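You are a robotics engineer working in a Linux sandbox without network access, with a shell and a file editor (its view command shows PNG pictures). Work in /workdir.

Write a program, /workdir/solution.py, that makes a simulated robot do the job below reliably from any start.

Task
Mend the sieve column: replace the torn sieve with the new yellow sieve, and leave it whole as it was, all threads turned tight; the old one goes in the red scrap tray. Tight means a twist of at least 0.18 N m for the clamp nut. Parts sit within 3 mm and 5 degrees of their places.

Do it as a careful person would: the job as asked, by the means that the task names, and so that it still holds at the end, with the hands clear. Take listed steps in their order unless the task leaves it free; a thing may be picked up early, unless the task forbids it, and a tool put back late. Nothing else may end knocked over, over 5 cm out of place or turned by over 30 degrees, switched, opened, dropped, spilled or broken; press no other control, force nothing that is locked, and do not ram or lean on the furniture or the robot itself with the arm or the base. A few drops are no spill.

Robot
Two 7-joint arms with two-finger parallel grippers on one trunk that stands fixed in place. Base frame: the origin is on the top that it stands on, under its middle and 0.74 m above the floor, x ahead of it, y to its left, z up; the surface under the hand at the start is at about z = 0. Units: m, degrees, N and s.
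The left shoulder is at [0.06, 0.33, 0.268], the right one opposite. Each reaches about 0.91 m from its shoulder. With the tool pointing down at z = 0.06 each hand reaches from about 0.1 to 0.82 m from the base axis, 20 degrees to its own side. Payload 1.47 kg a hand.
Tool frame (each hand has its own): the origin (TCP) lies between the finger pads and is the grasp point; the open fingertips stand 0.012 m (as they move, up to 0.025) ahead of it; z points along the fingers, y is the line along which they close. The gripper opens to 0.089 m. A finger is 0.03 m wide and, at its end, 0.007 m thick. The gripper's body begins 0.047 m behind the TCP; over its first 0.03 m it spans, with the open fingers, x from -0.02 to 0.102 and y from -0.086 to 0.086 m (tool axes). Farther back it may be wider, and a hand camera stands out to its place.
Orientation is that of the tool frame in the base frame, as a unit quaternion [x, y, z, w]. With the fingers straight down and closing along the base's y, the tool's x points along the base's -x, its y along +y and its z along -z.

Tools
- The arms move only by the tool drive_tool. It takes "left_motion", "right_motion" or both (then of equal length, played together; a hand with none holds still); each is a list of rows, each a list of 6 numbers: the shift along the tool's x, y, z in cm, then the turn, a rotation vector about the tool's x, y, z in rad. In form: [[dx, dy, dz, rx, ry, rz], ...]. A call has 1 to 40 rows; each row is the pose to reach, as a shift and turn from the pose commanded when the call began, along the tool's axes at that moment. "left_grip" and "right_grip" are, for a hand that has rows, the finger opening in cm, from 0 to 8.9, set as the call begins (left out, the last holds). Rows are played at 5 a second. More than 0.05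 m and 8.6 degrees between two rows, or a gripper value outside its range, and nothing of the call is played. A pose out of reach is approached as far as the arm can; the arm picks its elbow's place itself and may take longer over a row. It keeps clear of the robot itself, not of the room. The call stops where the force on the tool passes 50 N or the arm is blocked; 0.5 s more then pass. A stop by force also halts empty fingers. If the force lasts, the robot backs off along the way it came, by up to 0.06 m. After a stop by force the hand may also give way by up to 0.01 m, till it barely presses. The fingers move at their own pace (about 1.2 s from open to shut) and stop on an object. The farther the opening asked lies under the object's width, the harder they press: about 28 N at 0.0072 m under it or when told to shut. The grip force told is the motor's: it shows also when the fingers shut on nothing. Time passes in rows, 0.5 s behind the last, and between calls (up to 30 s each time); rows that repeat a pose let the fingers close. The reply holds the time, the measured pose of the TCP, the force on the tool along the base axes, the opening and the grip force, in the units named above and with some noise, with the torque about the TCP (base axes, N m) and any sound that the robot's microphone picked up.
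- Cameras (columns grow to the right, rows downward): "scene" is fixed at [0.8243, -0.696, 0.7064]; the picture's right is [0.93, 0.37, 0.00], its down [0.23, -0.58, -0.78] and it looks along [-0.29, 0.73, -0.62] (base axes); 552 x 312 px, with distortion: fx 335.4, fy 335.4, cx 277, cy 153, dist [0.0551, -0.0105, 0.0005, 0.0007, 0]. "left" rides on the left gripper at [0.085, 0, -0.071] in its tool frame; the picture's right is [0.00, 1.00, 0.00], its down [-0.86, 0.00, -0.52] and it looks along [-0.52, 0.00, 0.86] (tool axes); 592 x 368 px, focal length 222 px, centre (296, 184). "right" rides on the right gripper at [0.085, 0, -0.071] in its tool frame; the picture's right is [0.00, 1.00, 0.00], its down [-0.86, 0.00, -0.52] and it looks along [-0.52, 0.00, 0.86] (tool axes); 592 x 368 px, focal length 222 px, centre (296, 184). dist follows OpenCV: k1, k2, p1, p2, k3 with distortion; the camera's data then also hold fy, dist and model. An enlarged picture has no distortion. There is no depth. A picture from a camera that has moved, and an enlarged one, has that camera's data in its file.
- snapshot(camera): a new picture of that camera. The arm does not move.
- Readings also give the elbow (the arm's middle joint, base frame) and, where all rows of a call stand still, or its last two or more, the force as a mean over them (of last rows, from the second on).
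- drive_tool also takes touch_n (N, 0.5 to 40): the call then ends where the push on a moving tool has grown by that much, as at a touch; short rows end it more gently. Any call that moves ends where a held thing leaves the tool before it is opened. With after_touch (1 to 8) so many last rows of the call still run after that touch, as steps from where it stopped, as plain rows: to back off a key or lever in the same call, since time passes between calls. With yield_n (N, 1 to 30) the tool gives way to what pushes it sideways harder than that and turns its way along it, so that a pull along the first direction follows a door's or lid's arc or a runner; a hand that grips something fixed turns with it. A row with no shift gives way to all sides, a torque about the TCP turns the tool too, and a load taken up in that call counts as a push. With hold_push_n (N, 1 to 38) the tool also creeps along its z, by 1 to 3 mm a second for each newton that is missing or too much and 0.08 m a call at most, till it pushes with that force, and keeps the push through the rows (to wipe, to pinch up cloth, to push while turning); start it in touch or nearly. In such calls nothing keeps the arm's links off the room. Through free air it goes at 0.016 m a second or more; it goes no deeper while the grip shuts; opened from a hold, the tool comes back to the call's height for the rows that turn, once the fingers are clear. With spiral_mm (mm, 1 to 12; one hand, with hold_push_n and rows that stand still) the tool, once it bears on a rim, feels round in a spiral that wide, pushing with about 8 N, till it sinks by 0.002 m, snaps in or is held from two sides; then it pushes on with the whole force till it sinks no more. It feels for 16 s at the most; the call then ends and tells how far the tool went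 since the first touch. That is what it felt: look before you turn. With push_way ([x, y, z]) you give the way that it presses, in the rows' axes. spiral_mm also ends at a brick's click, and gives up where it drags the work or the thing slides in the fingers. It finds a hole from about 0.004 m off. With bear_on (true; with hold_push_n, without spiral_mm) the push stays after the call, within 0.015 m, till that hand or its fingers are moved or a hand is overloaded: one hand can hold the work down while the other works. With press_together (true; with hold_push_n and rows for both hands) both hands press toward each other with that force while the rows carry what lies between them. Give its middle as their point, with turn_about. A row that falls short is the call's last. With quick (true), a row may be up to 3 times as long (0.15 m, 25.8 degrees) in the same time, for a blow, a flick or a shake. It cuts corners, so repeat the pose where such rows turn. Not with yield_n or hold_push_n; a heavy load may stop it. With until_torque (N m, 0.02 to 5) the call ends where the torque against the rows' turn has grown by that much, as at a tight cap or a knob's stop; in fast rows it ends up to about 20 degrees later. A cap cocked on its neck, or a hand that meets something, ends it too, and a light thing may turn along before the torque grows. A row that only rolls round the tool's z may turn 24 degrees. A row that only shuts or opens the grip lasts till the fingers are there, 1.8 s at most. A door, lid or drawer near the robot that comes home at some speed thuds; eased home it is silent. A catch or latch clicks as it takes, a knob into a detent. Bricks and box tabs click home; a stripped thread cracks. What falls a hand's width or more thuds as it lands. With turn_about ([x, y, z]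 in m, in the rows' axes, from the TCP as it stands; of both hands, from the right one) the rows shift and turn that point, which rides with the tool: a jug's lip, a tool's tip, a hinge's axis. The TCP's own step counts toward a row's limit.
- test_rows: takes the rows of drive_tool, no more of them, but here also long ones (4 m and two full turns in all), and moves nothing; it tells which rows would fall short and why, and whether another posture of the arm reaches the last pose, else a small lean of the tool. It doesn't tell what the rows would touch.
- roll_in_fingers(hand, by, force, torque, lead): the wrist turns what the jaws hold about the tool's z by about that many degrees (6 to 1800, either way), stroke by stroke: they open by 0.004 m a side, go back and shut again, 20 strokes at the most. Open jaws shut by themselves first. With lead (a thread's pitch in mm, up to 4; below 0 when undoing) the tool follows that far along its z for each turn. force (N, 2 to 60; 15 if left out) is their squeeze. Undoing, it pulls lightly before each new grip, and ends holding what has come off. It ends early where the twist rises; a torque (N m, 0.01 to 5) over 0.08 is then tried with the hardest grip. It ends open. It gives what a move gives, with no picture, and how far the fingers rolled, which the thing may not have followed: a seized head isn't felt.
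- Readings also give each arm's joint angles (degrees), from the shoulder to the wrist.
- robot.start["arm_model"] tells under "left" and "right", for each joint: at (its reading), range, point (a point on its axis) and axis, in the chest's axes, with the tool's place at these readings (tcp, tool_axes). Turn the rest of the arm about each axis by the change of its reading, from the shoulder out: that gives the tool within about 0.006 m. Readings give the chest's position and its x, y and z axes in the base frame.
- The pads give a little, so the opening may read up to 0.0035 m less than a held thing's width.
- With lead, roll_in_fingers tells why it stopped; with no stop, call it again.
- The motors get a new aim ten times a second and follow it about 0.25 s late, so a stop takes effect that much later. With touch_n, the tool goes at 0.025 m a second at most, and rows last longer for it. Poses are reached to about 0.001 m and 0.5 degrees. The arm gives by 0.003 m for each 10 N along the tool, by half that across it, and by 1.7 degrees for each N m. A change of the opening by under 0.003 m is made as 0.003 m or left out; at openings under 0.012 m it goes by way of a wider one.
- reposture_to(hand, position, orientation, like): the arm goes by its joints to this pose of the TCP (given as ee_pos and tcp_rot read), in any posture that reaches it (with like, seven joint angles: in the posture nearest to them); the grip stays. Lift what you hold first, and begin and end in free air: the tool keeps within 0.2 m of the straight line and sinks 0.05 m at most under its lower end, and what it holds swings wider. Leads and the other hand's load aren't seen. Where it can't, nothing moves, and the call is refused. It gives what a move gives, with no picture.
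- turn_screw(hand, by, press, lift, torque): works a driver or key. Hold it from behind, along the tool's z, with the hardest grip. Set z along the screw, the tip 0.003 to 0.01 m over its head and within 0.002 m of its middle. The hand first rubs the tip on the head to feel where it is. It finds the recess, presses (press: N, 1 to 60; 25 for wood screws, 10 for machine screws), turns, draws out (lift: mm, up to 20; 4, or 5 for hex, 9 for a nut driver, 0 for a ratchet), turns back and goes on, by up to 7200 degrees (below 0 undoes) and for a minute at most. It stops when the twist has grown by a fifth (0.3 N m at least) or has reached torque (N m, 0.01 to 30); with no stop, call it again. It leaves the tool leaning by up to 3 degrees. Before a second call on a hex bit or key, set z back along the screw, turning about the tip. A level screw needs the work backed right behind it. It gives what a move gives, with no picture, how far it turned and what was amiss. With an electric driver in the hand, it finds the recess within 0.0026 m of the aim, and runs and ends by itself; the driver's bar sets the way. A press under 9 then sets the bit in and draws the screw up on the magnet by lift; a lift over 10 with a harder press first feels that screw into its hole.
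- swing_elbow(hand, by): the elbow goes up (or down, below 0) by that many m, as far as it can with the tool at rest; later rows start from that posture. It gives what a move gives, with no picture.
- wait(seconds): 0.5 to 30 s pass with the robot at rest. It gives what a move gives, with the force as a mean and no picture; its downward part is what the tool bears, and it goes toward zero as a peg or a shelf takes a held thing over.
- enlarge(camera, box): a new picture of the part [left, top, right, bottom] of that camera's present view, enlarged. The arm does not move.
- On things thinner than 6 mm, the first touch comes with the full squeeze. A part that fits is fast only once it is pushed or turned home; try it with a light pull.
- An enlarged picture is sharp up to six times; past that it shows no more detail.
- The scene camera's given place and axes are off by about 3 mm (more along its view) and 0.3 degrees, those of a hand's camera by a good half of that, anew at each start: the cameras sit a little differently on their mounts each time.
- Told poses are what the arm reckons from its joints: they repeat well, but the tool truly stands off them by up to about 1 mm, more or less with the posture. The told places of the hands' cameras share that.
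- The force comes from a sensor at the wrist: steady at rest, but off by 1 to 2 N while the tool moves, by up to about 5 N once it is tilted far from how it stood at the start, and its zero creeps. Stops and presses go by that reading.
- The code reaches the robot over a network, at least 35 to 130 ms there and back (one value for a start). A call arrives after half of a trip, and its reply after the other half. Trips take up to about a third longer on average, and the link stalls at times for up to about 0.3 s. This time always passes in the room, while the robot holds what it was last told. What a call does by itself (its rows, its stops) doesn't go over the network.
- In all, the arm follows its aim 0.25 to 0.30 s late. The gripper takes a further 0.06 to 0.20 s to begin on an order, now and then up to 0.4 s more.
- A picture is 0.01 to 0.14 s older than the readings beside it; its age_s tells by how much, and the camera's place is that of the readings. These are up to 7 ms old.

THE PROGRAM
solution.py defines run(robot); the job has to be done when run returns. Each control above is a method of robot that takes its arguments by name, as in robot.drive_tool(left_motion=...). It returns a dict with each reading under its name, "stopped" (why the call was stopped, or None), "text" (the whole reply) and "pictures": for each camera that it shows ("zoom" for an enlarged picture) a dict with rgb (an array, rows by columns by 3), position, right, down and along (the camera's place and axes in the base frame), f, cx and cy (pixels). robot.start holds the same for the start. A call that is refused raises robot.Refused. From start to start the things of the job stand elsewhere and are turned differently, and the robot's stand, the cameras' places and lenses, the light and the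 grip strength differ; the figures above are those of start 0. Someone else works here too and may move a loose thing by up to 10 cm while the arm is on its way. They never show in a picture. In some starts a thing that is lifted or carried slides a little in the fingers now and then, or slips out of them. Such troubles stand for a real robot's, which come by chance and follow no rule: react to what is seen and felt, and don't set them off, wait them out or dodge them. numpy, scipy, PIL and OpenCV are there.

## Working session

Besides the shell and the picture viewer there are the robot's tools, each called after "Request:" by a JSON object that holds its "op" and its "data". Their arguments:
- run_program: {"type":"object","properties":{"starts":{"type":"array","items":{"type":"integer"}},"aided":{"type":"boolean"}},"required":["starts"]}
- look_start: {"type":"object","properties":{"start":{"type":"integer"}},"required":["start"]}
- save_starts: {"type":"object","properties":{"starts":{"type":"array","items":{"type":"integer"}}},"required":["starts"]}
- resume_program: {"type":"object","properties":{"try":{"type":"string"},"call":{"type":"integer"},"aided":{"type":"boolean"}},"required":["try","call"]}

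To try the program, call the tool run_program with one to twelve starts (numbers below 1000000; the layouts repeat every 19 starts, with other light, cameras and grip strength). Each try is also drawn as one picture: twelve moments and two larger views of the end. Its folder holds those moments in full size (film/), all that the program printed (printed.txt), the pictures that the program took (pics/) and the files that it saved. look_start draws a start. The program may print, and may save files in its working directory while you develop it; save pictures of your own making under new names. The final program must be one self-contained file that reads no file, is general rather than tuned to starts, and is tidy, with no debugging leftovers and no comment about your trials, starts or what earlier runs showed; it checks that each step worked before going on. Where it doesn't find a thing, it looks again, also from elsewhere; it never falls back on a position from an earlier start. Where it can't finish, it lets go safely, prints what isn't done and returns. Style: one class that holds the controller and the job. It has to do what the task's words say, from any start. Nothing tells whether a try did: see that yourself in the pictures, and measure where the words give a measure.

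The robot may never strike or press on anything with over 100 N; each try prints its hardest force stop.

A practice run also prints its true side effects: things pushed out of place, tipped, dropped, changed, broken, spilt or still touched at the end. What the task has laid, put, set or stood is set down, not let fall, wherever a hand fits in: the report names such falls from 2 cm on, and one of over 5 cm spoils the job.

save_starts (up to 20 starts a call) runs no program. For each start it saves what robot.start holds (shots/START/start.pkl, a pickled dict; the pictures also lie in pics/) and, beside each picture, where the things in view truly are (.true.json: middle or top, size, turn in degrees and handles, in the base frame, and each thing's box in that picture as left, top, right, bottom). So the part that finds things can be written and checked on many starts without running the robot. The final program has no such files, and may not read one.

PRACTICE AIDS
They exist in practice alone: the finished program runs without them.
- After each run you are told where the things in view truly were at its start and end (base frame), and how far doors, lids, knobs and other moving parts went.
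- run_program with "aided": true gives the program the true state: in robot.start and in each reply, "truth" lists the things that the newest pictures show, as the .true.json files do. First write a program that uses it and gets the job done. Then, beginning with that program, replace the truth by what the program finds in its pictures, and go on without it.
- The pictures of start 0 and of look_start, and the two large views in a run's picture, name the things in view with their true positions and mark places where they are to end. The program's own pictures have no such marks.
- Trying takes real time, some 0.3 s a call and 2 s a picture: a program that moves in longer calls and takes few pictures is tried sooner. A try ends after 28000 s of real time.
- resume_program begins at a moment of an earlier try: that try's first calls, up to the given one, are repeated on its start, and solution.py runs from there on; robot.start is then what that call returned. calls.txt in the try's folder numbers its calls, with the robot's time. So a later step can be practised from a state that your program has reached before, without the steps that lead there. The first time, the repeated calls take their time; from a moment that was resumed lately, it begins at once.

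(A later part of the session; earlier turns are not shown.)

```bash
cd /workdir && wc -l p1.py p2.py p9.py && cat p1.py
```

```text
  483 p1.py
 1118 p2.py
   77 p9.py
 1678 total
"""Mends the sieve column: takes the clamp apart, swaps the torn sieve, builds it up again."""
from collections import namedtuple
from itertools import product
from types import SimpleNamespace

import cv2
import numpy as np
from scipy import ndimage
from scipy.spatial.transform import Rotation

norm = np.linalg.norm
AHEAD, ACROSS, UP = np.eye(3)
FINEST = .0009                             # the last search width of an edge fit
MOUNT_ERROR = [.002] * 3 + [.004] * 3      # how far a hand camera may sit off its told pose


# ---------------------------------------------------------------- poses (4 x 4 matrices)

def pose(position=(0, 0, 0), yaw=0.):
    T = np.eye(4)
    T[:3, :3] = Rotation.from_euler('z', yaw, degrees=True).as_matrix()
    T[:3, 3] = position
    return T


def turned(axis, degrees):
    T = np.eye(4)
    T[:3, :3] = Rotation.from_rotvec(np.radians(degrees) * np.array(axis, float)).as_matrix()
    return T


def small_move(d):
    """The pose of a shift d[:3] and a rotation vector d[3:]."""
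    T = np.eye(4)
    T[:3, :3] = cv2.Rodrigues(np.array(d[3:6], float))[0]
    T[:3, 3] = d[:3]
    return T


def shifted(T, by):
    moved = T.copy()
    moved[:3, 3] += by
    return moved


def inverse(T):
    inv = np.eye(4)
    inv[:3, :3] = T[:3, :3].T
    inv[:3, 3] = -T[:3, :3].T @ T[:3, 3]
    return inv


def apply(T, points):
    return np.asarray(points) @ T[:3, :3].T + T[:3, 3]


def heading(v):
    return np.degrees(np.arctan2(v[1], v[0]))


def wrap(degrees, period=360.):
    return (degrees + period / 2) % period - period / 2


def tilt(T):
    return np.degrees(np.arccos(np.clip(T[2, 2], -1, 1)))


def angle_between(A, B):
    return np.degrees(np.arccos(np.clip((np.trace(A[:3, :3].T @ B[:3, :3]) - 1) / 2, -1, 1)))


def swing(a, b):
    """The rotation vector of the shortest turn from direction a to direction b."""
    axis = np.cross(a, b)
    return axis / (norm(axis) + 1e-12) * np.arctan2(norm(axis), a @ b)


def levelled(T, up=UP):
    """The pose turned the shortest way till its z points up."""
    return shifted(small_move(np.r_[0, 0, 0, swing(T[:3, 2], up)]) @ shifted(T, -T[:3, 3]), T[:3, 3])


def pointing_down(position, yaw, lean=(0, 0, 0)):
    """A tool pose whose camera looks toward `yaw`, leaned by a rotation vector."""
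    return shifted(small_move(np.r_[0, 0, 0, lean]) @ pose(yaw=yaw) @ np.diag([-1., 1, -1, 1]), position)


def tool_yaw(T):
    return heading(-levelled(T, -UP)[:3, 0])


# ---------------------------------------------------------------- shapes (lists of solids)

Solid = namedtuple('Solid', 'centre half bore sharp', defaults=[True])


def box(x, y, z):
    low, high = np.array([x, y, z], float).T
    return Solid((low + high) / 2, (high - low) / 2, None)


def tube(radius, low, high, bore=0., x=0.):
    return Solid(np.array([x, 0., (low + high) / 2]), np.array([radius, radius, (high - low) / 2]), bore)


def ring(radius, z, x=0.):
    """A circular edge with no body."""
    return tube(radius, z, z, radius, x)


def filler(*sizes):
    """A tube that takes up room but shows no edges."""
    return tube(*sizes)._replace(sharp=False)


def moved(shape, by):
    return [s._replace(centre=s.centre + by) for s in shape]


def skin(shape, spacing=.006):
    """Points all over the shape, for clearance checks."""
    return np.vstack([outline([s], s.centre + (1, 0, 0), spacing)[0] for s in shape])


def gripper(opening):
    """The hand in the tool frame: the two fingers first, then the body, the camera and the wrist."""
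    tip = fingertip(opening)
    half = opening / 2
    fingers = [box((-.016, .016), sorted((side * half, side * (half + thick))), (tip - back, tip - front))
               for thick, front, back in ((.007, 0, .016), (.013, .016, .055)) for side in (-1, 1)]
    links = [box((-.016, .016), sorted((side * half, side * (half + .042))), (-.075, tip - .05))
             for side in (-1, 1)]
    return fingers + links + [box((-.02, .02), (-.05, .05), (-.08, -.047)),
                              box((-.06, .04), (-.045, .045), (-.25, -.08)),
                              box((.068, .105), (-.021, .021), (-.105, -.058)),
                              box((.04, .09), (-.021, .021), (-.14, -.085))]


def fingertip(opening):
    """How far the fingertips stand ahead of the TCP."""
    return float(np.interp(opening, (.028, .045, .06, .075, .089), (.025, .024, .021, .017, .012)))


def chord(p, d, radius):
    """Where the rays p + t d enter and leave an endless cylinder about z."""
    a = np.maximum((d[:, :2] ** 2).sum(1), 1e-12)
    b = (p[:, :2] * d[:, :2]).sum(1) / a
    square = b * b - ((p[:, :2] ** 2).sum(1) - radius ** 2) / a
    root = np.where(square > 0, np.sqrt(np.abs(square)), -1e3)
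    return -b - root, -b + root


def hidden(shape, points, eye, grow):
    """Which points the shape, grown by so much, hides from the eye."""
    d = eye - points
    d[np.abs(d) < 1e-9] = 1e-9
    hit = np.zeros(len(points), bool)
    for s in shape:
        half = s.half + grow
        if s.half[2] == 0 or half.min() <= 0:
            continue
        p = points - s.centre
        t0, t1 = (-half - p) / d, (half - p) / d
        near, far = np.minimum(t0, t1).max(1).clip(0), np.maximum(t0, t1).min(1).clip(max=1)
        if s.bore is not None:
            enter, leave = chord(p, d, half[0])
            near, far = np.maximum(near, enter), np.minimum(far, leave)
        if s.bore:
            enter, leave = chord(p, d, s.bore - grow)
            far = np.where((enter <= near) & (leave >= far), -1, far)
        hit |= near < far
    return hit


def distance(shape, points):
    """The distance of each point from the shape, below zero inside it."""
    best = np.full(len(points), np.inf)
    for s in shape:
        p = np.abs(points - s.centre)
        if s.bore is None:
            q = p - s.half
        else:
            r = np.hypot(p[:, 0], p[:, 1])
            q = np.c_[np.maximum(r - s.half[0], s.bore - r if s.bore else -1), p[:, 2] - s.half[2]]
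        best = np.minimum(best, norm(q.clip(0), axis=1) + q.max(1).clip(max=0))
    return best


def outline(shape, eye, spacing=.002):
    """Points on the shape's edges and on its contours as seen from the eye, with their tangents."""
    points, tangents = [], []

    def line(a, b):
        n = int(np.clip(norm(b - a) / spacing, 2, 60))
        points.append(a + np.outer((np.arange(n) + .5) / n, b - a))
        tangents.append(np.tile((b - a) / norm(b - a), (n, 1)))

    for s in shape:
        if s.bore is None:
            for along, u, v in product(range(3), (-1, 1), (-1, 1)):
                line(*(s.centre + s.half * np.roll((end, u, v), along) for end in (-1, 1)))
            continue
        for r, z in product(sorted({s.half[0], s.bore} - {0}), sorted({-s.half[2], s.half[2]})):
            a = np.linspace(0, 2 * np.pi, int(np.clip(2 * np.pi * r / spacing, 20, 90)), endpoint=False)
            points.append(s.centre + np.c_[r * np.cos(a), r * np.sin(a), np.full(len(a), z)])
            tangents.append(np.c_[-np.sin(a), np.cos(a), 0 * a])
        to_eye = (eye - s.centre)[:2]
        if s.half[2] > 0 and norm(to_eye) > s.half[0]:
            for a in np.arctan2(to_eye[1], to_eye[0]) + np.arccos(s.half[0] / norm(to_eye)) * np.array([-1, 1]):
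                side = s.centre + s.half[0] * np.array([np.cos(a), np.sin(a), 0])
                line(side - s.half[2] * UP, side + s.half[2] * UP)
    return np.vstack(points), np.vstack(tangents)


ROD = .066          # half the distance between the rods
ROD_TIP = .183
BASE = [box((-.09, .09), (-.048, .048), (0, .01)), tube(.035, .01, .014)] \
    + [tube(.03, z, z + .024) for z in (.02, .044)] + [tube(.03, .068, .092, .0285)] \
    + [s for x in (-ROD, ROD) for s in (tube(.0034, .016, .152, x=x), tube(.008, .152, .159, x=x),
                                        tube(.004, .159, .1813, x=x), ring(.003, ROD_TIP, x))]
SIEVE = [tube(.03, .006, .03, .0285), ring(.0285, .0076), ring(.026, 0)] + [ring(.0245, z) for z in (0, .0025, .0076)] \
    + [filler(.0287, .004, .0076, .0245), filler(.026, 0, .004, .0245), filler(.0247, .0018, .0025)]
COVER = [tube(.028, 0, .005), tube(.0298, .005, .0085), tube(.013, .0085, .022), ring(.012, .023)]
BAR = [box((-.0818, .0818), (-.0119, .0119), (0, .01))] \
    + [ring(.0056, z, x) for x in (-ROD, ROD) for z in (0, .01)]
NUT = [tube(.008, 0, .009), tube(.0138, .009, .02), ring(.0131, .021), ring(.0042, .021), ring(.0042, 0)]
TRAY = [box((-.07, .07), y, (0, .03)) for y in ((-.07, -.066), (.066, .07))] \
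    + [box(x, (-.07, .07), (0, .03)) for x in ((-.07, -.066), (.066, .07))]


# ---------------------------------------------------------------- pictures

def make_view(picture, camera, mount, blockers):
    """A picture with its camera model; blockers are the (shape, pose) pairs that may hide things in it."""
    told = np.eye(4)
    u, _, vt = np.linalg.svd(np.array([picture['right'], picture['down'], picture['along']], float).T)
    told[:3, :3], told[:3, 3] = u @ vt, picture['position']
    rgb = np.asarray(picture['rgb'], np.float32)
    return SimpleNamespace(
        camera=camera, told=told, T=told @ small_move(mount), blockers=blockers, rgb=rgb, blurs={}, masks={}, open=None,
        f=np.array([picture['f'], picture.get('fy', picture['f'])]), dist=picture.get('dist'),
        centre=np.array([picture['cx'], picture['cy']]) - .5, size=np.array(rgb.shape[1::-1]))


def to_pixels(view, local):
    """Pixel places of points given in the camera's frame."""
    xy = local[..., :2] / np.maximum(local[..., 2:], 1e-3)
    if view.dist is not None:
        k1, k2, p1, p2, k3 = view.dist
        x, y = np.moveaxis(xy.clip(-1.3, 1.3), -1, 0)
        r = x * x + y * y
        radial = 1 + r * (k1 + r * (k2 + r * k3))
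        xy = np.stack([x * radial + 2 * p1 * x * y + p2 * (r + 2 * x * x),
                       y * radial + 2 * p2 * x * y + p1 * (r + 2 * y * y)], -1)
    return xy * view.f + view.centre


def project(view, points):
    return to_pixels(view, apply(inverse(view.T), points))


def in_sight(view, points, pixels, border=2):
    seen = ((pixels > border) & (pixels < view.size - 1 - border)).all(-1)
    for shape, T in view.blockers:
        back = inverse(T)
        seen[seen] = ~hidden(shape, apply(back, points[seen]), apply(back, view.T[:3, 3]), .001)
    return seen


def lookup(image, pixels):
    """The image's values at these pixel places, interpolated."""
    flat = pixels.reshape(-1, 2).clip(-1e4, 1e4).astype(np.float32)
    grid = np.pad(flat, ((0, -len(flat) % 1024 or 1024), (0, 0))).reshape(-1, 1024, 2)
    values = cv2.remap(image, grid, None, cv2.INTER_LINEAR, borderMode=cv2.BORDER_REPLICATE)
    return values.reshape(grid.size // 2, -1)[:len(flat)].reshape(pixels.shape[:-1] + image.shape[2:])


def blurred(view, pixels):
    """The picture on a logarithmic scale, which brings out dark edges, blurred by about so much."""
    level = max(0, round(np.log2(pixels / .6)))
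    if level not in view.blurs:
        view.blurs[level] = cv2.GaussianBlur(np.log(view.rgb + 30), (0, 0), .6 * 2 ** level)
    return view.blurs[level]


def visible_edges(view, shape, T, spacing=.002):
    """The shape's edge points that the view shows: in its own frame, as pixels, and their normals."""
    eye = apply(inverse(T), view.T[:3, 3])
    points, tangents = outline([s for s in shape if s.sharp], eye, spacing)
    world = apply(T, points)
    pixels = project(view, world)
    along = project(view, apply(T, points + 1e-4 * tangents)) - pixels
    along /= norm(along, axis=1, keepdims=True) + 1e-12
    seen = in_sight(view, world, pixels) & ~hidden(shape, points, eye, -.0002)
    return points[seen], pixels[seen], np.c_[-along[:, 1], along[:, 0]][seen]


def match_edges(view, shape, T, reach):
    """Looks up to `reach` metres across each edge of the shape for the picture's edge there."""
    points, pixels, normals = visible_edges(view, shape, T)
    if len(points) < 4:
        return None
    scale = view.f[0] / apply(inverse(view.T) @ T, points)[:, 2]
    step = np.maximum(reach * scale / 8, .35)
    across = np.outer(step, np.arange(-9, 10))[:, :, None, None] * normals[:, None, None]
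    sideways = np.outer(np.maximum(step, .8), (-1.5, 0, 1.5))[:, None, :, None] * normals[:, None, None, ::-1] * (1, -1)
    profile = lookup(blurred(view, .7 * np.median(step)), pixels[:, None, None] + across + sideways).mean(2)
    contrast = np.sqrt(((profile[:, 2:] - profile[:, :-2]) ** 2).mean(2)) / np.minimum(step, 1)[:, None]
    before, middle, after = contrast[:, :-2], contrast[:, 1:-1], contrast[:, 2:]
    offsets = np.arange(-7, 8)
    merit = ((middle >= before) & (middle > after)) * middle / (middle + .15) * np.exp(-offsets ** 2 / 50)
    pick = np.arange(len(points)), merit.argmax(1)
    fine = (after - before)[pick] / (2 * (2 * middle - before - after)[pick] + 1e-9)
    offset = (offsets[pick[1]] + fine.clip(-.5, .5)) * step
    strength = np.clip((middle[pick] * (merit[pick] > 0) - .03) / .09, 0, 1)
    return SimpleNamespace(view=view, points=points, normals=normals, found=pixels + offset[:, None] * normals,
                           strength=strength, scale=scale, off=np.abs(offset))


def fit(views, shape, T, freedom, reach=.004, mount=None, pivot=None):
    """Moves the shape till its edges lie on those of the pictures.

    `freedom` tells how far it may be off along and about the axes of `pivot` (m, rad), by default the base
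    axes at the shape. With `mount`, the error of the camera's mount is fitted too. Returns the pose, the share
    of the edges that were found, and the mount.
    """
    spread = np.r_[freedom, MOUNT_ERROR if mount is not None else np.zeros(6)]
    free = np.flatnonzero(spread)
    state = np.r_[np.zeros(6), mount if mount is not None else np.zeros(6)]
    pivot = pose(T[:3, 3]) if pivot is None else pivot

    def placed(x):
        return pivot @ small_move(x) @ inverse(pivot) @ T

    def misses(x, matches):
        at = placed(x)
        cameras = (m.view.T if mount is None else m.view.told @ small_move(x[6:]) for m in matches)
        return np.concatenate([((to_pixels(m.view, apply(inverse(camera) @ at, m.points)) - m.found)
                                * m.normals).sum(1) for m, camera in zip(matches, cameras)])

    reaches = [reach] + [reach * .6 ** i for i in range(12) if reach * .6 ** i > FINEST] + [FINEST] * 2
    for now in reaches:
        matches = [m for m in (match_edges(v, shape, placed(state), now) for v in views) if m]
        if not matches:
            return T, 0., mount
        strength, scale = (np.concatenate([getattr(m, key) for m in matches]) for key in ('strength', 'scale'))
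        noise = np.hypot(.3, scale * now / 6)
        miss = misses(state, matches) / noise
        slopes = np.array([(misses(state + 1e-6 * np.eye(12)[i], matches) / noise - miss) / 1e-6 for i in free]).T
        change = np.zeros(len(free))
        for _ in range(5):
            weight = .2 * strength / (1 + (miss + slopes @ change) ** 2 / 2)
            change = -np.linalg.solve((slopes.T * weight) @ slopes + np.diag(spread[free] ** -2.),
                                      (slopes.T * weight) @ miss + state[free] / spread[free] ** 2)
        state[free] += change
        if mount is not None:
            for view in views:
                view.T = view.told @ small_move(state[6:])
    close = np.abs(misses(state, matches)) < np.hypot(.9, scale * .0005)
    return placed(state), float((strength * close).sum() / (len(close) + 4)), state[6:]


def edge_support(view, shape, T, shifts, blur):
    """How well the picture's edges, give or take `blur` metres, bear the shape out at each shift from T."""
    bare = SimpleNamespace(**{**vars(view), 'blockers': []})
    points, _, normals = visible_edges(bare, shape, T, .006)
    if len(points) < 10:
        return np.zeros(len(shifts))
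    every = len(points) // 70 + 1
    world, normals = apply(T, points[::every]), normals[::every]
    span = max(1., blur * view.f[0] / norm(T[:3, 3] - view.T[:3, 3]))
    pixels = project(view, world + shifts[:, None])
    image = blurred(view, .7 * span)
    across, along = (norm(lookup(image, pixels + span * n) - lookup(image, pixels - span * n), axis=-1)
                     for n in (normals, normals[:, ::-1] * (1, -1)))
    support = np.clip(across - 1.5 * along - .03, 0, None)
    return (support / (support + .12) * (lookup(open_pixels(view), pixels) > .5)).mean(1)


def open_pixels(view):
    """The picture's mask of what no known thing covers."""
    if view.open is None:
        view.open = np.ones(view.size[::-1], np.float32)
        for shape, T in view.blockers:
            for s in shape:
                local = apply(inverse(view.T) @ T, skin([s._replace(half=s.half + .001)], .01))
                if (local[:, 2] > .01).sum() > 3:
                    corners = to_pixels(view, local[local[:, 2] > .01]).clip(-3000, 3000).astype(np.int32)
                    cv2.fillConvexPoly(view.open, cv2.convexHull(corners), 0)
        view.open[[0, -1]] = view.open[:, [0, -1]] = 0
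    return view.open


def unexplained(view, things):
    """The view with the edges of the known things masked out."""
    marks = np.zeros(view.size[::-1], np.uint8)
    for thing in things:
        columns, rows = visible_edges(view, thing.shape, thing.T, .001)[1].round().astype(int).T
        marks[rows, columns] = 1
    return SimpleNamespace(**{**vars(view), 'open': open_pixels(view) * (1 - cv2.dilate(marks, np.ones((4, 4))))})


def colour_mask(view, colour):
    if colour not in view.masks:
        r, g, b = np.moveaxis(cv2.GaussianBlur(view.rgb, (0, 0), .8) + 6, 2, 0)
        view.masks[colour] = {'red': (r > 1.7 * g) & (r > 1.7 * b),
                              'yellow': (np.minimum(r, g) > 1.9 * b) & (r < 1.45 * g) & (g < 1.25 * r),
                              'green': (g > 1.4 * r) & (g > 1.15 * b),
                              'blue': (b > 1.6 * r) & (b > 1.15 * g),
                              'dark': (np.maximum(r, b) < 130) & (np.abs(r - b) < 25)}[colour].astype(np.float32)
        view.masks[colour][[0, -1]] = view.masks[colour][:, [0, -1]] = 0
    return view.masks[colour]


def colour_share(view, colour, points):
    """The share of the points (last axis but one) that show the colour."""
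    return lookup(colour_mask(view, colour), project(view, points)).mean(-1)


def grid(x, y, step):
    """Points on the table between these limits, as an array of rows (x) by columns (y) by 3."""
    return np.stack(np.meshgrid(np.arange(*x, step), np.arange(*y, step), [0.], indexing='ij'), -1)[:, :, 0]


def block(half, step):
    """Points that fill a box of these half sizes about the origin."""
    return step * np.array(list(product(*(range(-int(h / step), int(h / step) + 1) for h in half))), float)


def circle(radius, z, count=12):
    a = np.linspace(0, 2 * np.pi, count, endpoint=False)
    return np.c_[radius * np.cos(a), radius * np.sin(a), np.full(count, z)]


def column_chance(view, places):
    """How much each place looks like the foot of the column, by the colours of its bands."""
    toward = (view.T[:3, 3] - places) * (1, 1, 0)
    toward /= norm(toward, axis=-1, keepdims=True)
    wall = np.stack([places + .03 * apply(pose(yaw=a), toward) for a in (-55, -25, 0, 25, 55)], -2)
    shares = [colour_share(view, colour, wall + z * UP)
              for colour, z in (('blue', .056), ('green', .08), ('yellow', .104), ('red', .128))]
    return np.mean(shares, 0) * (np.minimum(shares[0], shares[1]) > .05)


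def patch_chance(view, colour, places, inner, outer, z):
    """How much each place looks like the middle of a patch of that colour and size."""
    inside = np.vstack([circle(inner * share, z) for share in (.5, 1)])
    return (colour_share(view, colour, places[..., None, :] + inside)
            - colour_share(view, colour, places[..., None, :] + circle(outer, z, 24)))


def painted(view, part, T, shifts=np.zeros((1, 3))):
    """For each shift from T: one where the view shows the part's colour, and less where it doesn't."""
    if part.colour is None:
        return np.ones(len(shifts))
    points = apply(T, np.vstack([circle(radius, z, 8) for radius, z in part.paint]))
    return np.clip(colour_share(view, part.colour, points + shifts[:, None]) / (.7 if part.colour == 'dark' else .4), .1, 1)


def label_votes(view, T):
    """For each degree round a sieve's wall: above zero where the view shows the label, below where it shows paint."""
    eye = apply(inverse(T), view.T[:3, 3])
    wall = apply(T, np.stack([circle(.0301, z, 360) for z in (.027, .0125, .0145, .0195, .0215)]))
    pixels = project(view, wall)
    rgb = lookup(cv2.GaussianBlur(view.rgb, (0, 0), 1), pixels)
    paint = 1 - rgb.min(-1) / (rgb.max(-1) + 5)
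    seen = in_sight(view, wall, pixels).all(0) & (np.abs(wrap(np.arange(360) - heading(eye))) < 48)
    return seen * (paint[0] > .25) * (np.clip(1 - paint[1:].mean(0) / paint[0], .2, .8) - .5) / .3


def slope(image):
    """How steeply the picture changes at each pixel."""
    return np.sqrt(sum((np.atleast_3d(cv2.Sobel(image, -1, *way)) ** 2).mean(2) for way in ((1, 0), (0, 1)))) / 8


def plain_ground(view, places):
    """Which of the places on the table the view shows with nothing on or before them."""
    soft = blurred(view, 2.4)
    plain = (slope(blurred(view, 1.2)) < .016) & (slope(soft[..., 2] - soft[..., 0]) < .004) & (open_pixels(view) > .5)
    plain = cv2.erode(plain.astype(np.float32), np.ones((3, 3)))
    seen = (lookup(plain, project(view, places)) > .5) & (norm(places - view.T[:3, 3], axis=-1) < .62)
    return ndimage.binary_erosion(seen, iterations=2)
```

```bash
cd /workdir && cat st.py build.py e_drop.py p9.py
```

```text
"""offline test of suspects() on the searches of a run"""
import os; os.environ['OMP_NUM_THREADS']=os.environ['OPENBLAS_NUM_THREADS']='1'
import sys,time,json,tools
from lg import *
cv2.setNumThreads(1)
S=SimpleNamespace(); exec(open('p1.py').read()+open('p2.py').read(),S.__dict__)
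def P(m,i): return pose([float(m.group(i+j)) for j in range(3)],float(m.group(i+3)))
RX=r'<(\S+) (\S+) (\S+) y(\S+) t(\S+)>'
def searches(run):
    s=int(run.split('start')[1]); st=tools.load(s%19); job=S.SieveJob(SimpleNamespace(start=st)); job.mounts=mounts(run)
    m=cv2.imread(run+'/map_dev.png')[::-1,::-1]; job.table,job.ground=m[...,0]>0,m[...,1]>0
    job.tall_distance=S.depth_into(m[...,2]==0); job.edge_distance=S.depth_into(np.logical_or.accumulate(job.ground[::-1])[::-1])
    tr=tools.truth(s%19); t=tr.get('red scrap tray_top') or tr['red scrap tray']; job.tray.T=pose([*(t.get('top') or t['centre'])[:2],0],t['yaw']); job.tray.lost=False
    job.new.T=pose([*tr['yellow sieve']['centre'][:2],.006]); job.new.lost=False; cur=None; nn=nums(run); nn=[x for x in nn if x[0]>0]; pend=None
    for l in open(run+'/log.txt'):
        m=re.search(r' calibrate '+RX,l)
        if m and job.clamp.T is None:
            job.clamp.T=P(m,1); job.clamp.lost=False
            for p in job.parts[1:]: p.T,p.lost,p.seated=job.clamp.T@p.seat,False,True
        m=re.search(r' take \w+ (.*?) '+RX,l)
        if m: cur=min([p for p in job.parts if p.name==m.group(1)],key=lambda p:norm((p.T-P(m,2))[:2,3]))
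        m=re.search(r' (set_down|insert) \w+ '+RX,l)
        if m: goal=P(m,2)
        if re.search(r' release ',l): cur.T=goal; job.judge_seat(cur)
        m=re.search(r' measure (.*?) True '+RX,l)
        if m and float(m.group(6))==0:
            p=min([p for p in job.parts if p.name==m.group(1)],key=lambda p:norm((p.T-P(m,2))[:3,3])+9*(p is not cur and 'slip' in str(pend))); p.T=P(m,2); p.lost=False; job.judge_seat(p); pend=None
        if 'slipped' in l: cur.lost=True; pend='slip'
        m=re.search(r' p(\d+) .* suspects ',l)
        if m:
            k=int(m.group(1)); vs=[]
            for n,c in nn[k-4:k]:
                v=lv(run,n,None if c=='scene' else .075,job.mounts.get(c,np.zeros(6)),c); vs.append(v)
            yield k,job,vs
if __name__=='__main__':
  rng=np.random.default_rng(0)
  for s in sys.argv[2:]:
    run=f'runs/{sys.argv[1]}_start{s}'; done=0
    for k,job,vs in searches(run):
        if done>=3: break
        done+=1; out=[]
        for p in job.parts:
            T,was,seat=p.T,p.lost,p.seated
            if was and (int(s),p.kind) not in((19,'bar'),(28,'cover')): continue
            if (p.seated and not was) or norm((T-vs[2].tool)[:2,3])>.2: continue
            p.lost,p.seated=True,False; a=rng.uniform(0,6.3); p.T=shifted(T,.08*np.array([np.cos(a),np.sin(a),0])); t0=time.time()
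            sus=job.suspects(p,vs); q=[job.try_pose(p,job.past(vs[1:]),x)[1] for x in sus[:12]]
            d=[norm(S.middle(p,x)-S.middle(p,T)) for x in sus[:12]]
            seen=[];rank=None
            for x,dd in zip(sus,d):
                if dd<.015: rank=len(seen); break
                if all(norm(S.middle(p,x)-y)>.025 for y in seen): seen.append(S.middle(p,x))
            out.append('%s r%s q%.2f/%.2f %.0fs'%(p.name.replace('clamp ','').replace('sieve',''),rank,max([a for a,b in zip(q,d) if b<.015]+[0]),max([a for a,b in zip(q,d) if b>.03]+[0]),time.time()-t0))
            p.T,p.lost,p.seated=T,was,seat
        print(s,k,' | '.join(out),flush=True)
import sys,json
# python build.py seed pdrop maxd ids...
ids={int(s):json.load(open(f'/workdir/runs/011_start{s}/pics/000_left.json'))['position'] for s in sys.argv[4:]}
t=open('p1.py').read()+open('p2.py').read()+open('p9.py').read()
if ids: t+=open('e_drop.py').read()%repr(ids)+f'_SEED, _PDROP, _MAXD = {sys.argv[1]}, {sys.argv[2]}, {sys.argv[3]}\n'
open('solution.py','w').write(t); print(ids)


# ---- dev: induced drops in calm starts
_IDS = %s
def _main(job):
    pos = np.array(job.robot.start['pictures']['left']['position'])
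    sid = min(_IDS, key=lambda s: norm(np.array(_IDS[s]) - pos))
    if norm(np.array(_IDS[sid]) - pos) > 1e-4: sid = None
    _L.job = job; _log('START', sid)
    if sid is not None:
        rng = np.random.default_rng(sid + _SEED); state = SimpleNamespace(left=None, n=0)
        take, drive = SieveJob.take, SieveJob.drive
        def take2(self, *a):
            take(self, *a)
            state.left = rng.uniform(0, .25) if rng.random() < _PDROP and state.n < _MAXD else None
        def drive2(self, path, grip=None, **o):
            if self.load and state.left is not None and not o:
                prev = self.aim
                for i, T in enumerate(path):
                    state.left -= norm((T - prev)[:3, 3]); prev = T
                    if state.left < 0:
                        state.left = None; state.n += 1
                        drive(self, path[:i + 1], grip)
                        _log('INDUCED DROP', self.load.name, _s(self.load.T))
                        self.call('drive_tool', **self.rows([self.aim] * 3), **{self.hand + '_grip': 100 * self.opening() + .5})
                        self.lose_load()
            if not self.load: state.left = None
            return drive(self, path, grip, **o)
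        SieveJob.take, SieveJob.drive = take2, drive2
    job.run()


# ---- dev wrapper (not part of the final program)
import time as _time, traceback as _tb, pickle as _pk
np.set_printoptions(precision=4, suppress=True, linewidth=200)
_L = SimpleNamespace(f=None, depth=0, n=0, job=None, truth=[], pics=0, t0=_time.time())
def _log(*a):
    print('%4d p%-3d %6.1f %s' % (_L.n, _L.pics, _L.job.reading['time'] if _L.job else 0, ' ' * _L.depth), *a, file=_L.f, flush=True)
def _s(x):
    if isinstance(x, np.ndarray) and x.shape == (4, 4):
        return '<%.4f %.4f %.4f y%.1f t%.1f>' % (*x[:3, 3], tool_yaw(x) if x[2, 2] < -.3 else heading(x[:3, 0]), min(tilt(x), 180 - tilt(x)) if x[2, 2] < -.999 else tilt(x))
    if isinstance(x, SimpleNamespace): return getattr(x, 'name', 'ns')
    if isinstance(x, tuple): return '(' + ','.join(map(_s, x)) + ')'
    if isinstance(x, list): return 'list%d' % len(x)
    if isinstance(x, (float, np.floating)): return '%.4g' % x
    return str(x)[:60]
def _truth(name, T):
    c = [t for t in _L.truth if t['name'] == name.replace('clamp', 'sieve clamp') * (name == 'clamp') + name * (name != 'clamp') and 'centre' in t]
    if not c: return ''
    t = min(c, key=lambda t: norm(np.array(t['centre']) - T[:3, 3]))
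    h = {'clamp': .091, 'clamp nut': .0105, 'clamp bar': .005, 'sieve cover': .0115}.get(name, .015)
    return 'TRUE d=%s yaw %s tilt %s' % (np.round((apply(T, h * UP) - t['centre']) * 1e3, 1), t['yaw'], t['tilt'])
def _wrap(name):
    f = getattr(SieveJob, name)
    def g(self, *a, **k):
        _L.job = self; quiet = name in ('measure', 'measure_clamp', 'measure_hold', 'plan', 'lower', 'travel', 'recognise', 'suspects', 'plan_turn', 'can_follow')
        if not quiet: _log(name, self.hand, *map(_s, a))
        _L.depth += 1
        try: r = f(self, *a, **k)
        except RuntimeError as e:
            if not getattr(e, 'seen', 0): _log('!!', name, str(e)[:120]); e.seen = 1
            raise
        finally: _L.depth -= 1
        if name == 'measure': _log(name, a[0].name, r, _s(a[0].T), 'seated' * a[0].seated, _truth(a[0].name, a[0].T))
        elif name in ('measure_clamp', 'calibrate'): _log(name, _s(self.clamp.T), _truth('clamp', self.clamp.T), self.mounts[self.hand] * 1e3 if name == 'calibrate' else '')
        elif name == 'measure_hold': _log(name, r, self.hold[:3, 3] * 1e3, self.hold[:3, 2], _truth(self.load.name, self.load.T))
        elif name == 'lower': _log(name, _s(r), self.reading[self.hand + '_contact_force'], (self.tool() - a[0] @ inverse(self.hold))[:2, 3] * 1e3)
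        elif name == 'travel': _log(name, _s(a[0]), (self.tool() - a[0])[:3, 3] * 1e3, 'q1237', np.round(self.joints()).astype(int)[[0, 1, 2, 6]], 'elb %.2f' % self.reading[self.hand + '_elbow'][2])
        elif name == 'suspects':
            c = [t['centre'] for t in _L.truth if t['name'] == a[0].name and 'centre' in t]
            _log(name, len(r), [round(1e3 * min([norm(middle(a[0], T) - x) for x in c] + [9])) for T in r[:8]], np.round(c, 3).tolist())
        elif name == 'recognise': _log(name, _s(r), _truth(a[0].name, r[0]))
        elif r is not None: _log(name, '->', _s(r))
        return r
    setattr(SieveJob, name, g)
for _n in 'survey calibrate measure measure_clamp measure_hold read_label search plan take release set_down insert lower let_go spin tighten take_off scrap put_on screw_on travel turn confirm recognise suspects plan_turn can_follow set_aside'.split():
    if hasattr(SieveJob, _n): _wrap(_n)
_fit = fit
def fit(views, shape, T, freedom, reach=.004, mount=None, pivot=None):
    r = _fit(views, shape, T, freedom, reach, mount, pivot)
    if reach > .001 and freedom[3] < .2 and freedom[4] < .15: _log('  fit q%.2f' % r[1], len(views), (r[0] - T)[:3, 3] * 1e3)
    return r
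class _Proxy:
    def __init__(s, r):
        s.r = r; s.start = dict(r.start); s.Refused = r.Refused
        if len(s.start.get('pictures') or {}) < 3: s.start['pictures'] = {c: r.snapshot(camera=c)['pictures'][c] for c in ('scene', 'left', 'right')}
    def __getattr__(s, name):
        def g(**k):
            r = getattr(s.r, name)(**k); _L.n += 1; _L.pics += name in ('snapshot', 'enlarge')
            if r.get('truth'):
                names = {t['name'] for t in r['truth']}
                _L.truth = r['truth'] + [t for t in _L.truth if t['name'] not in names]
            if name in ('swing_elbow', 'reposture_to'): _log(name.upper(), np.round(r[k['hand'] + '_joint angles']).astype(int))
            if name == 'test_rows': _log('TEST', r['text'][:300])
            elif name == 'roll_in_fingers': _log('ROLL', ' | '.join(l for l in r['text'].split('\n') if not l.startswith(('left_', 'right_', 'chest', 'time')))[:200])
            elif r.get('stopped') and "row's line" not in r['stopped']: _log('STOP', r['stopped'][:100])
            if 'heard' in r['text']: _log('HEARD', r['text'].split('heard')[1][:40].split('\n')[0])
            return r
        return g
def _main(job): job.run()
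def run(robot):
    _L.f = open('log.txt', 'w'); job = SieveJob(_Proxy(robot))
    try: _main(job)
    except Exception:
        _log(_tb.format_exc()); print(_tb.format_exc()[-700:])
    m = np.dstack([job.table * 255, job.ground * 120, (job.tall_distance < 0) * 255]).astype(np.uint8)[::-1, ::-1]
    cv2.imwrite('map_dev.png', m); _log('END real %.0f cpu %.0f' % (_time.time() - _L.t0, _time.process_time())); _L.f.close()
```

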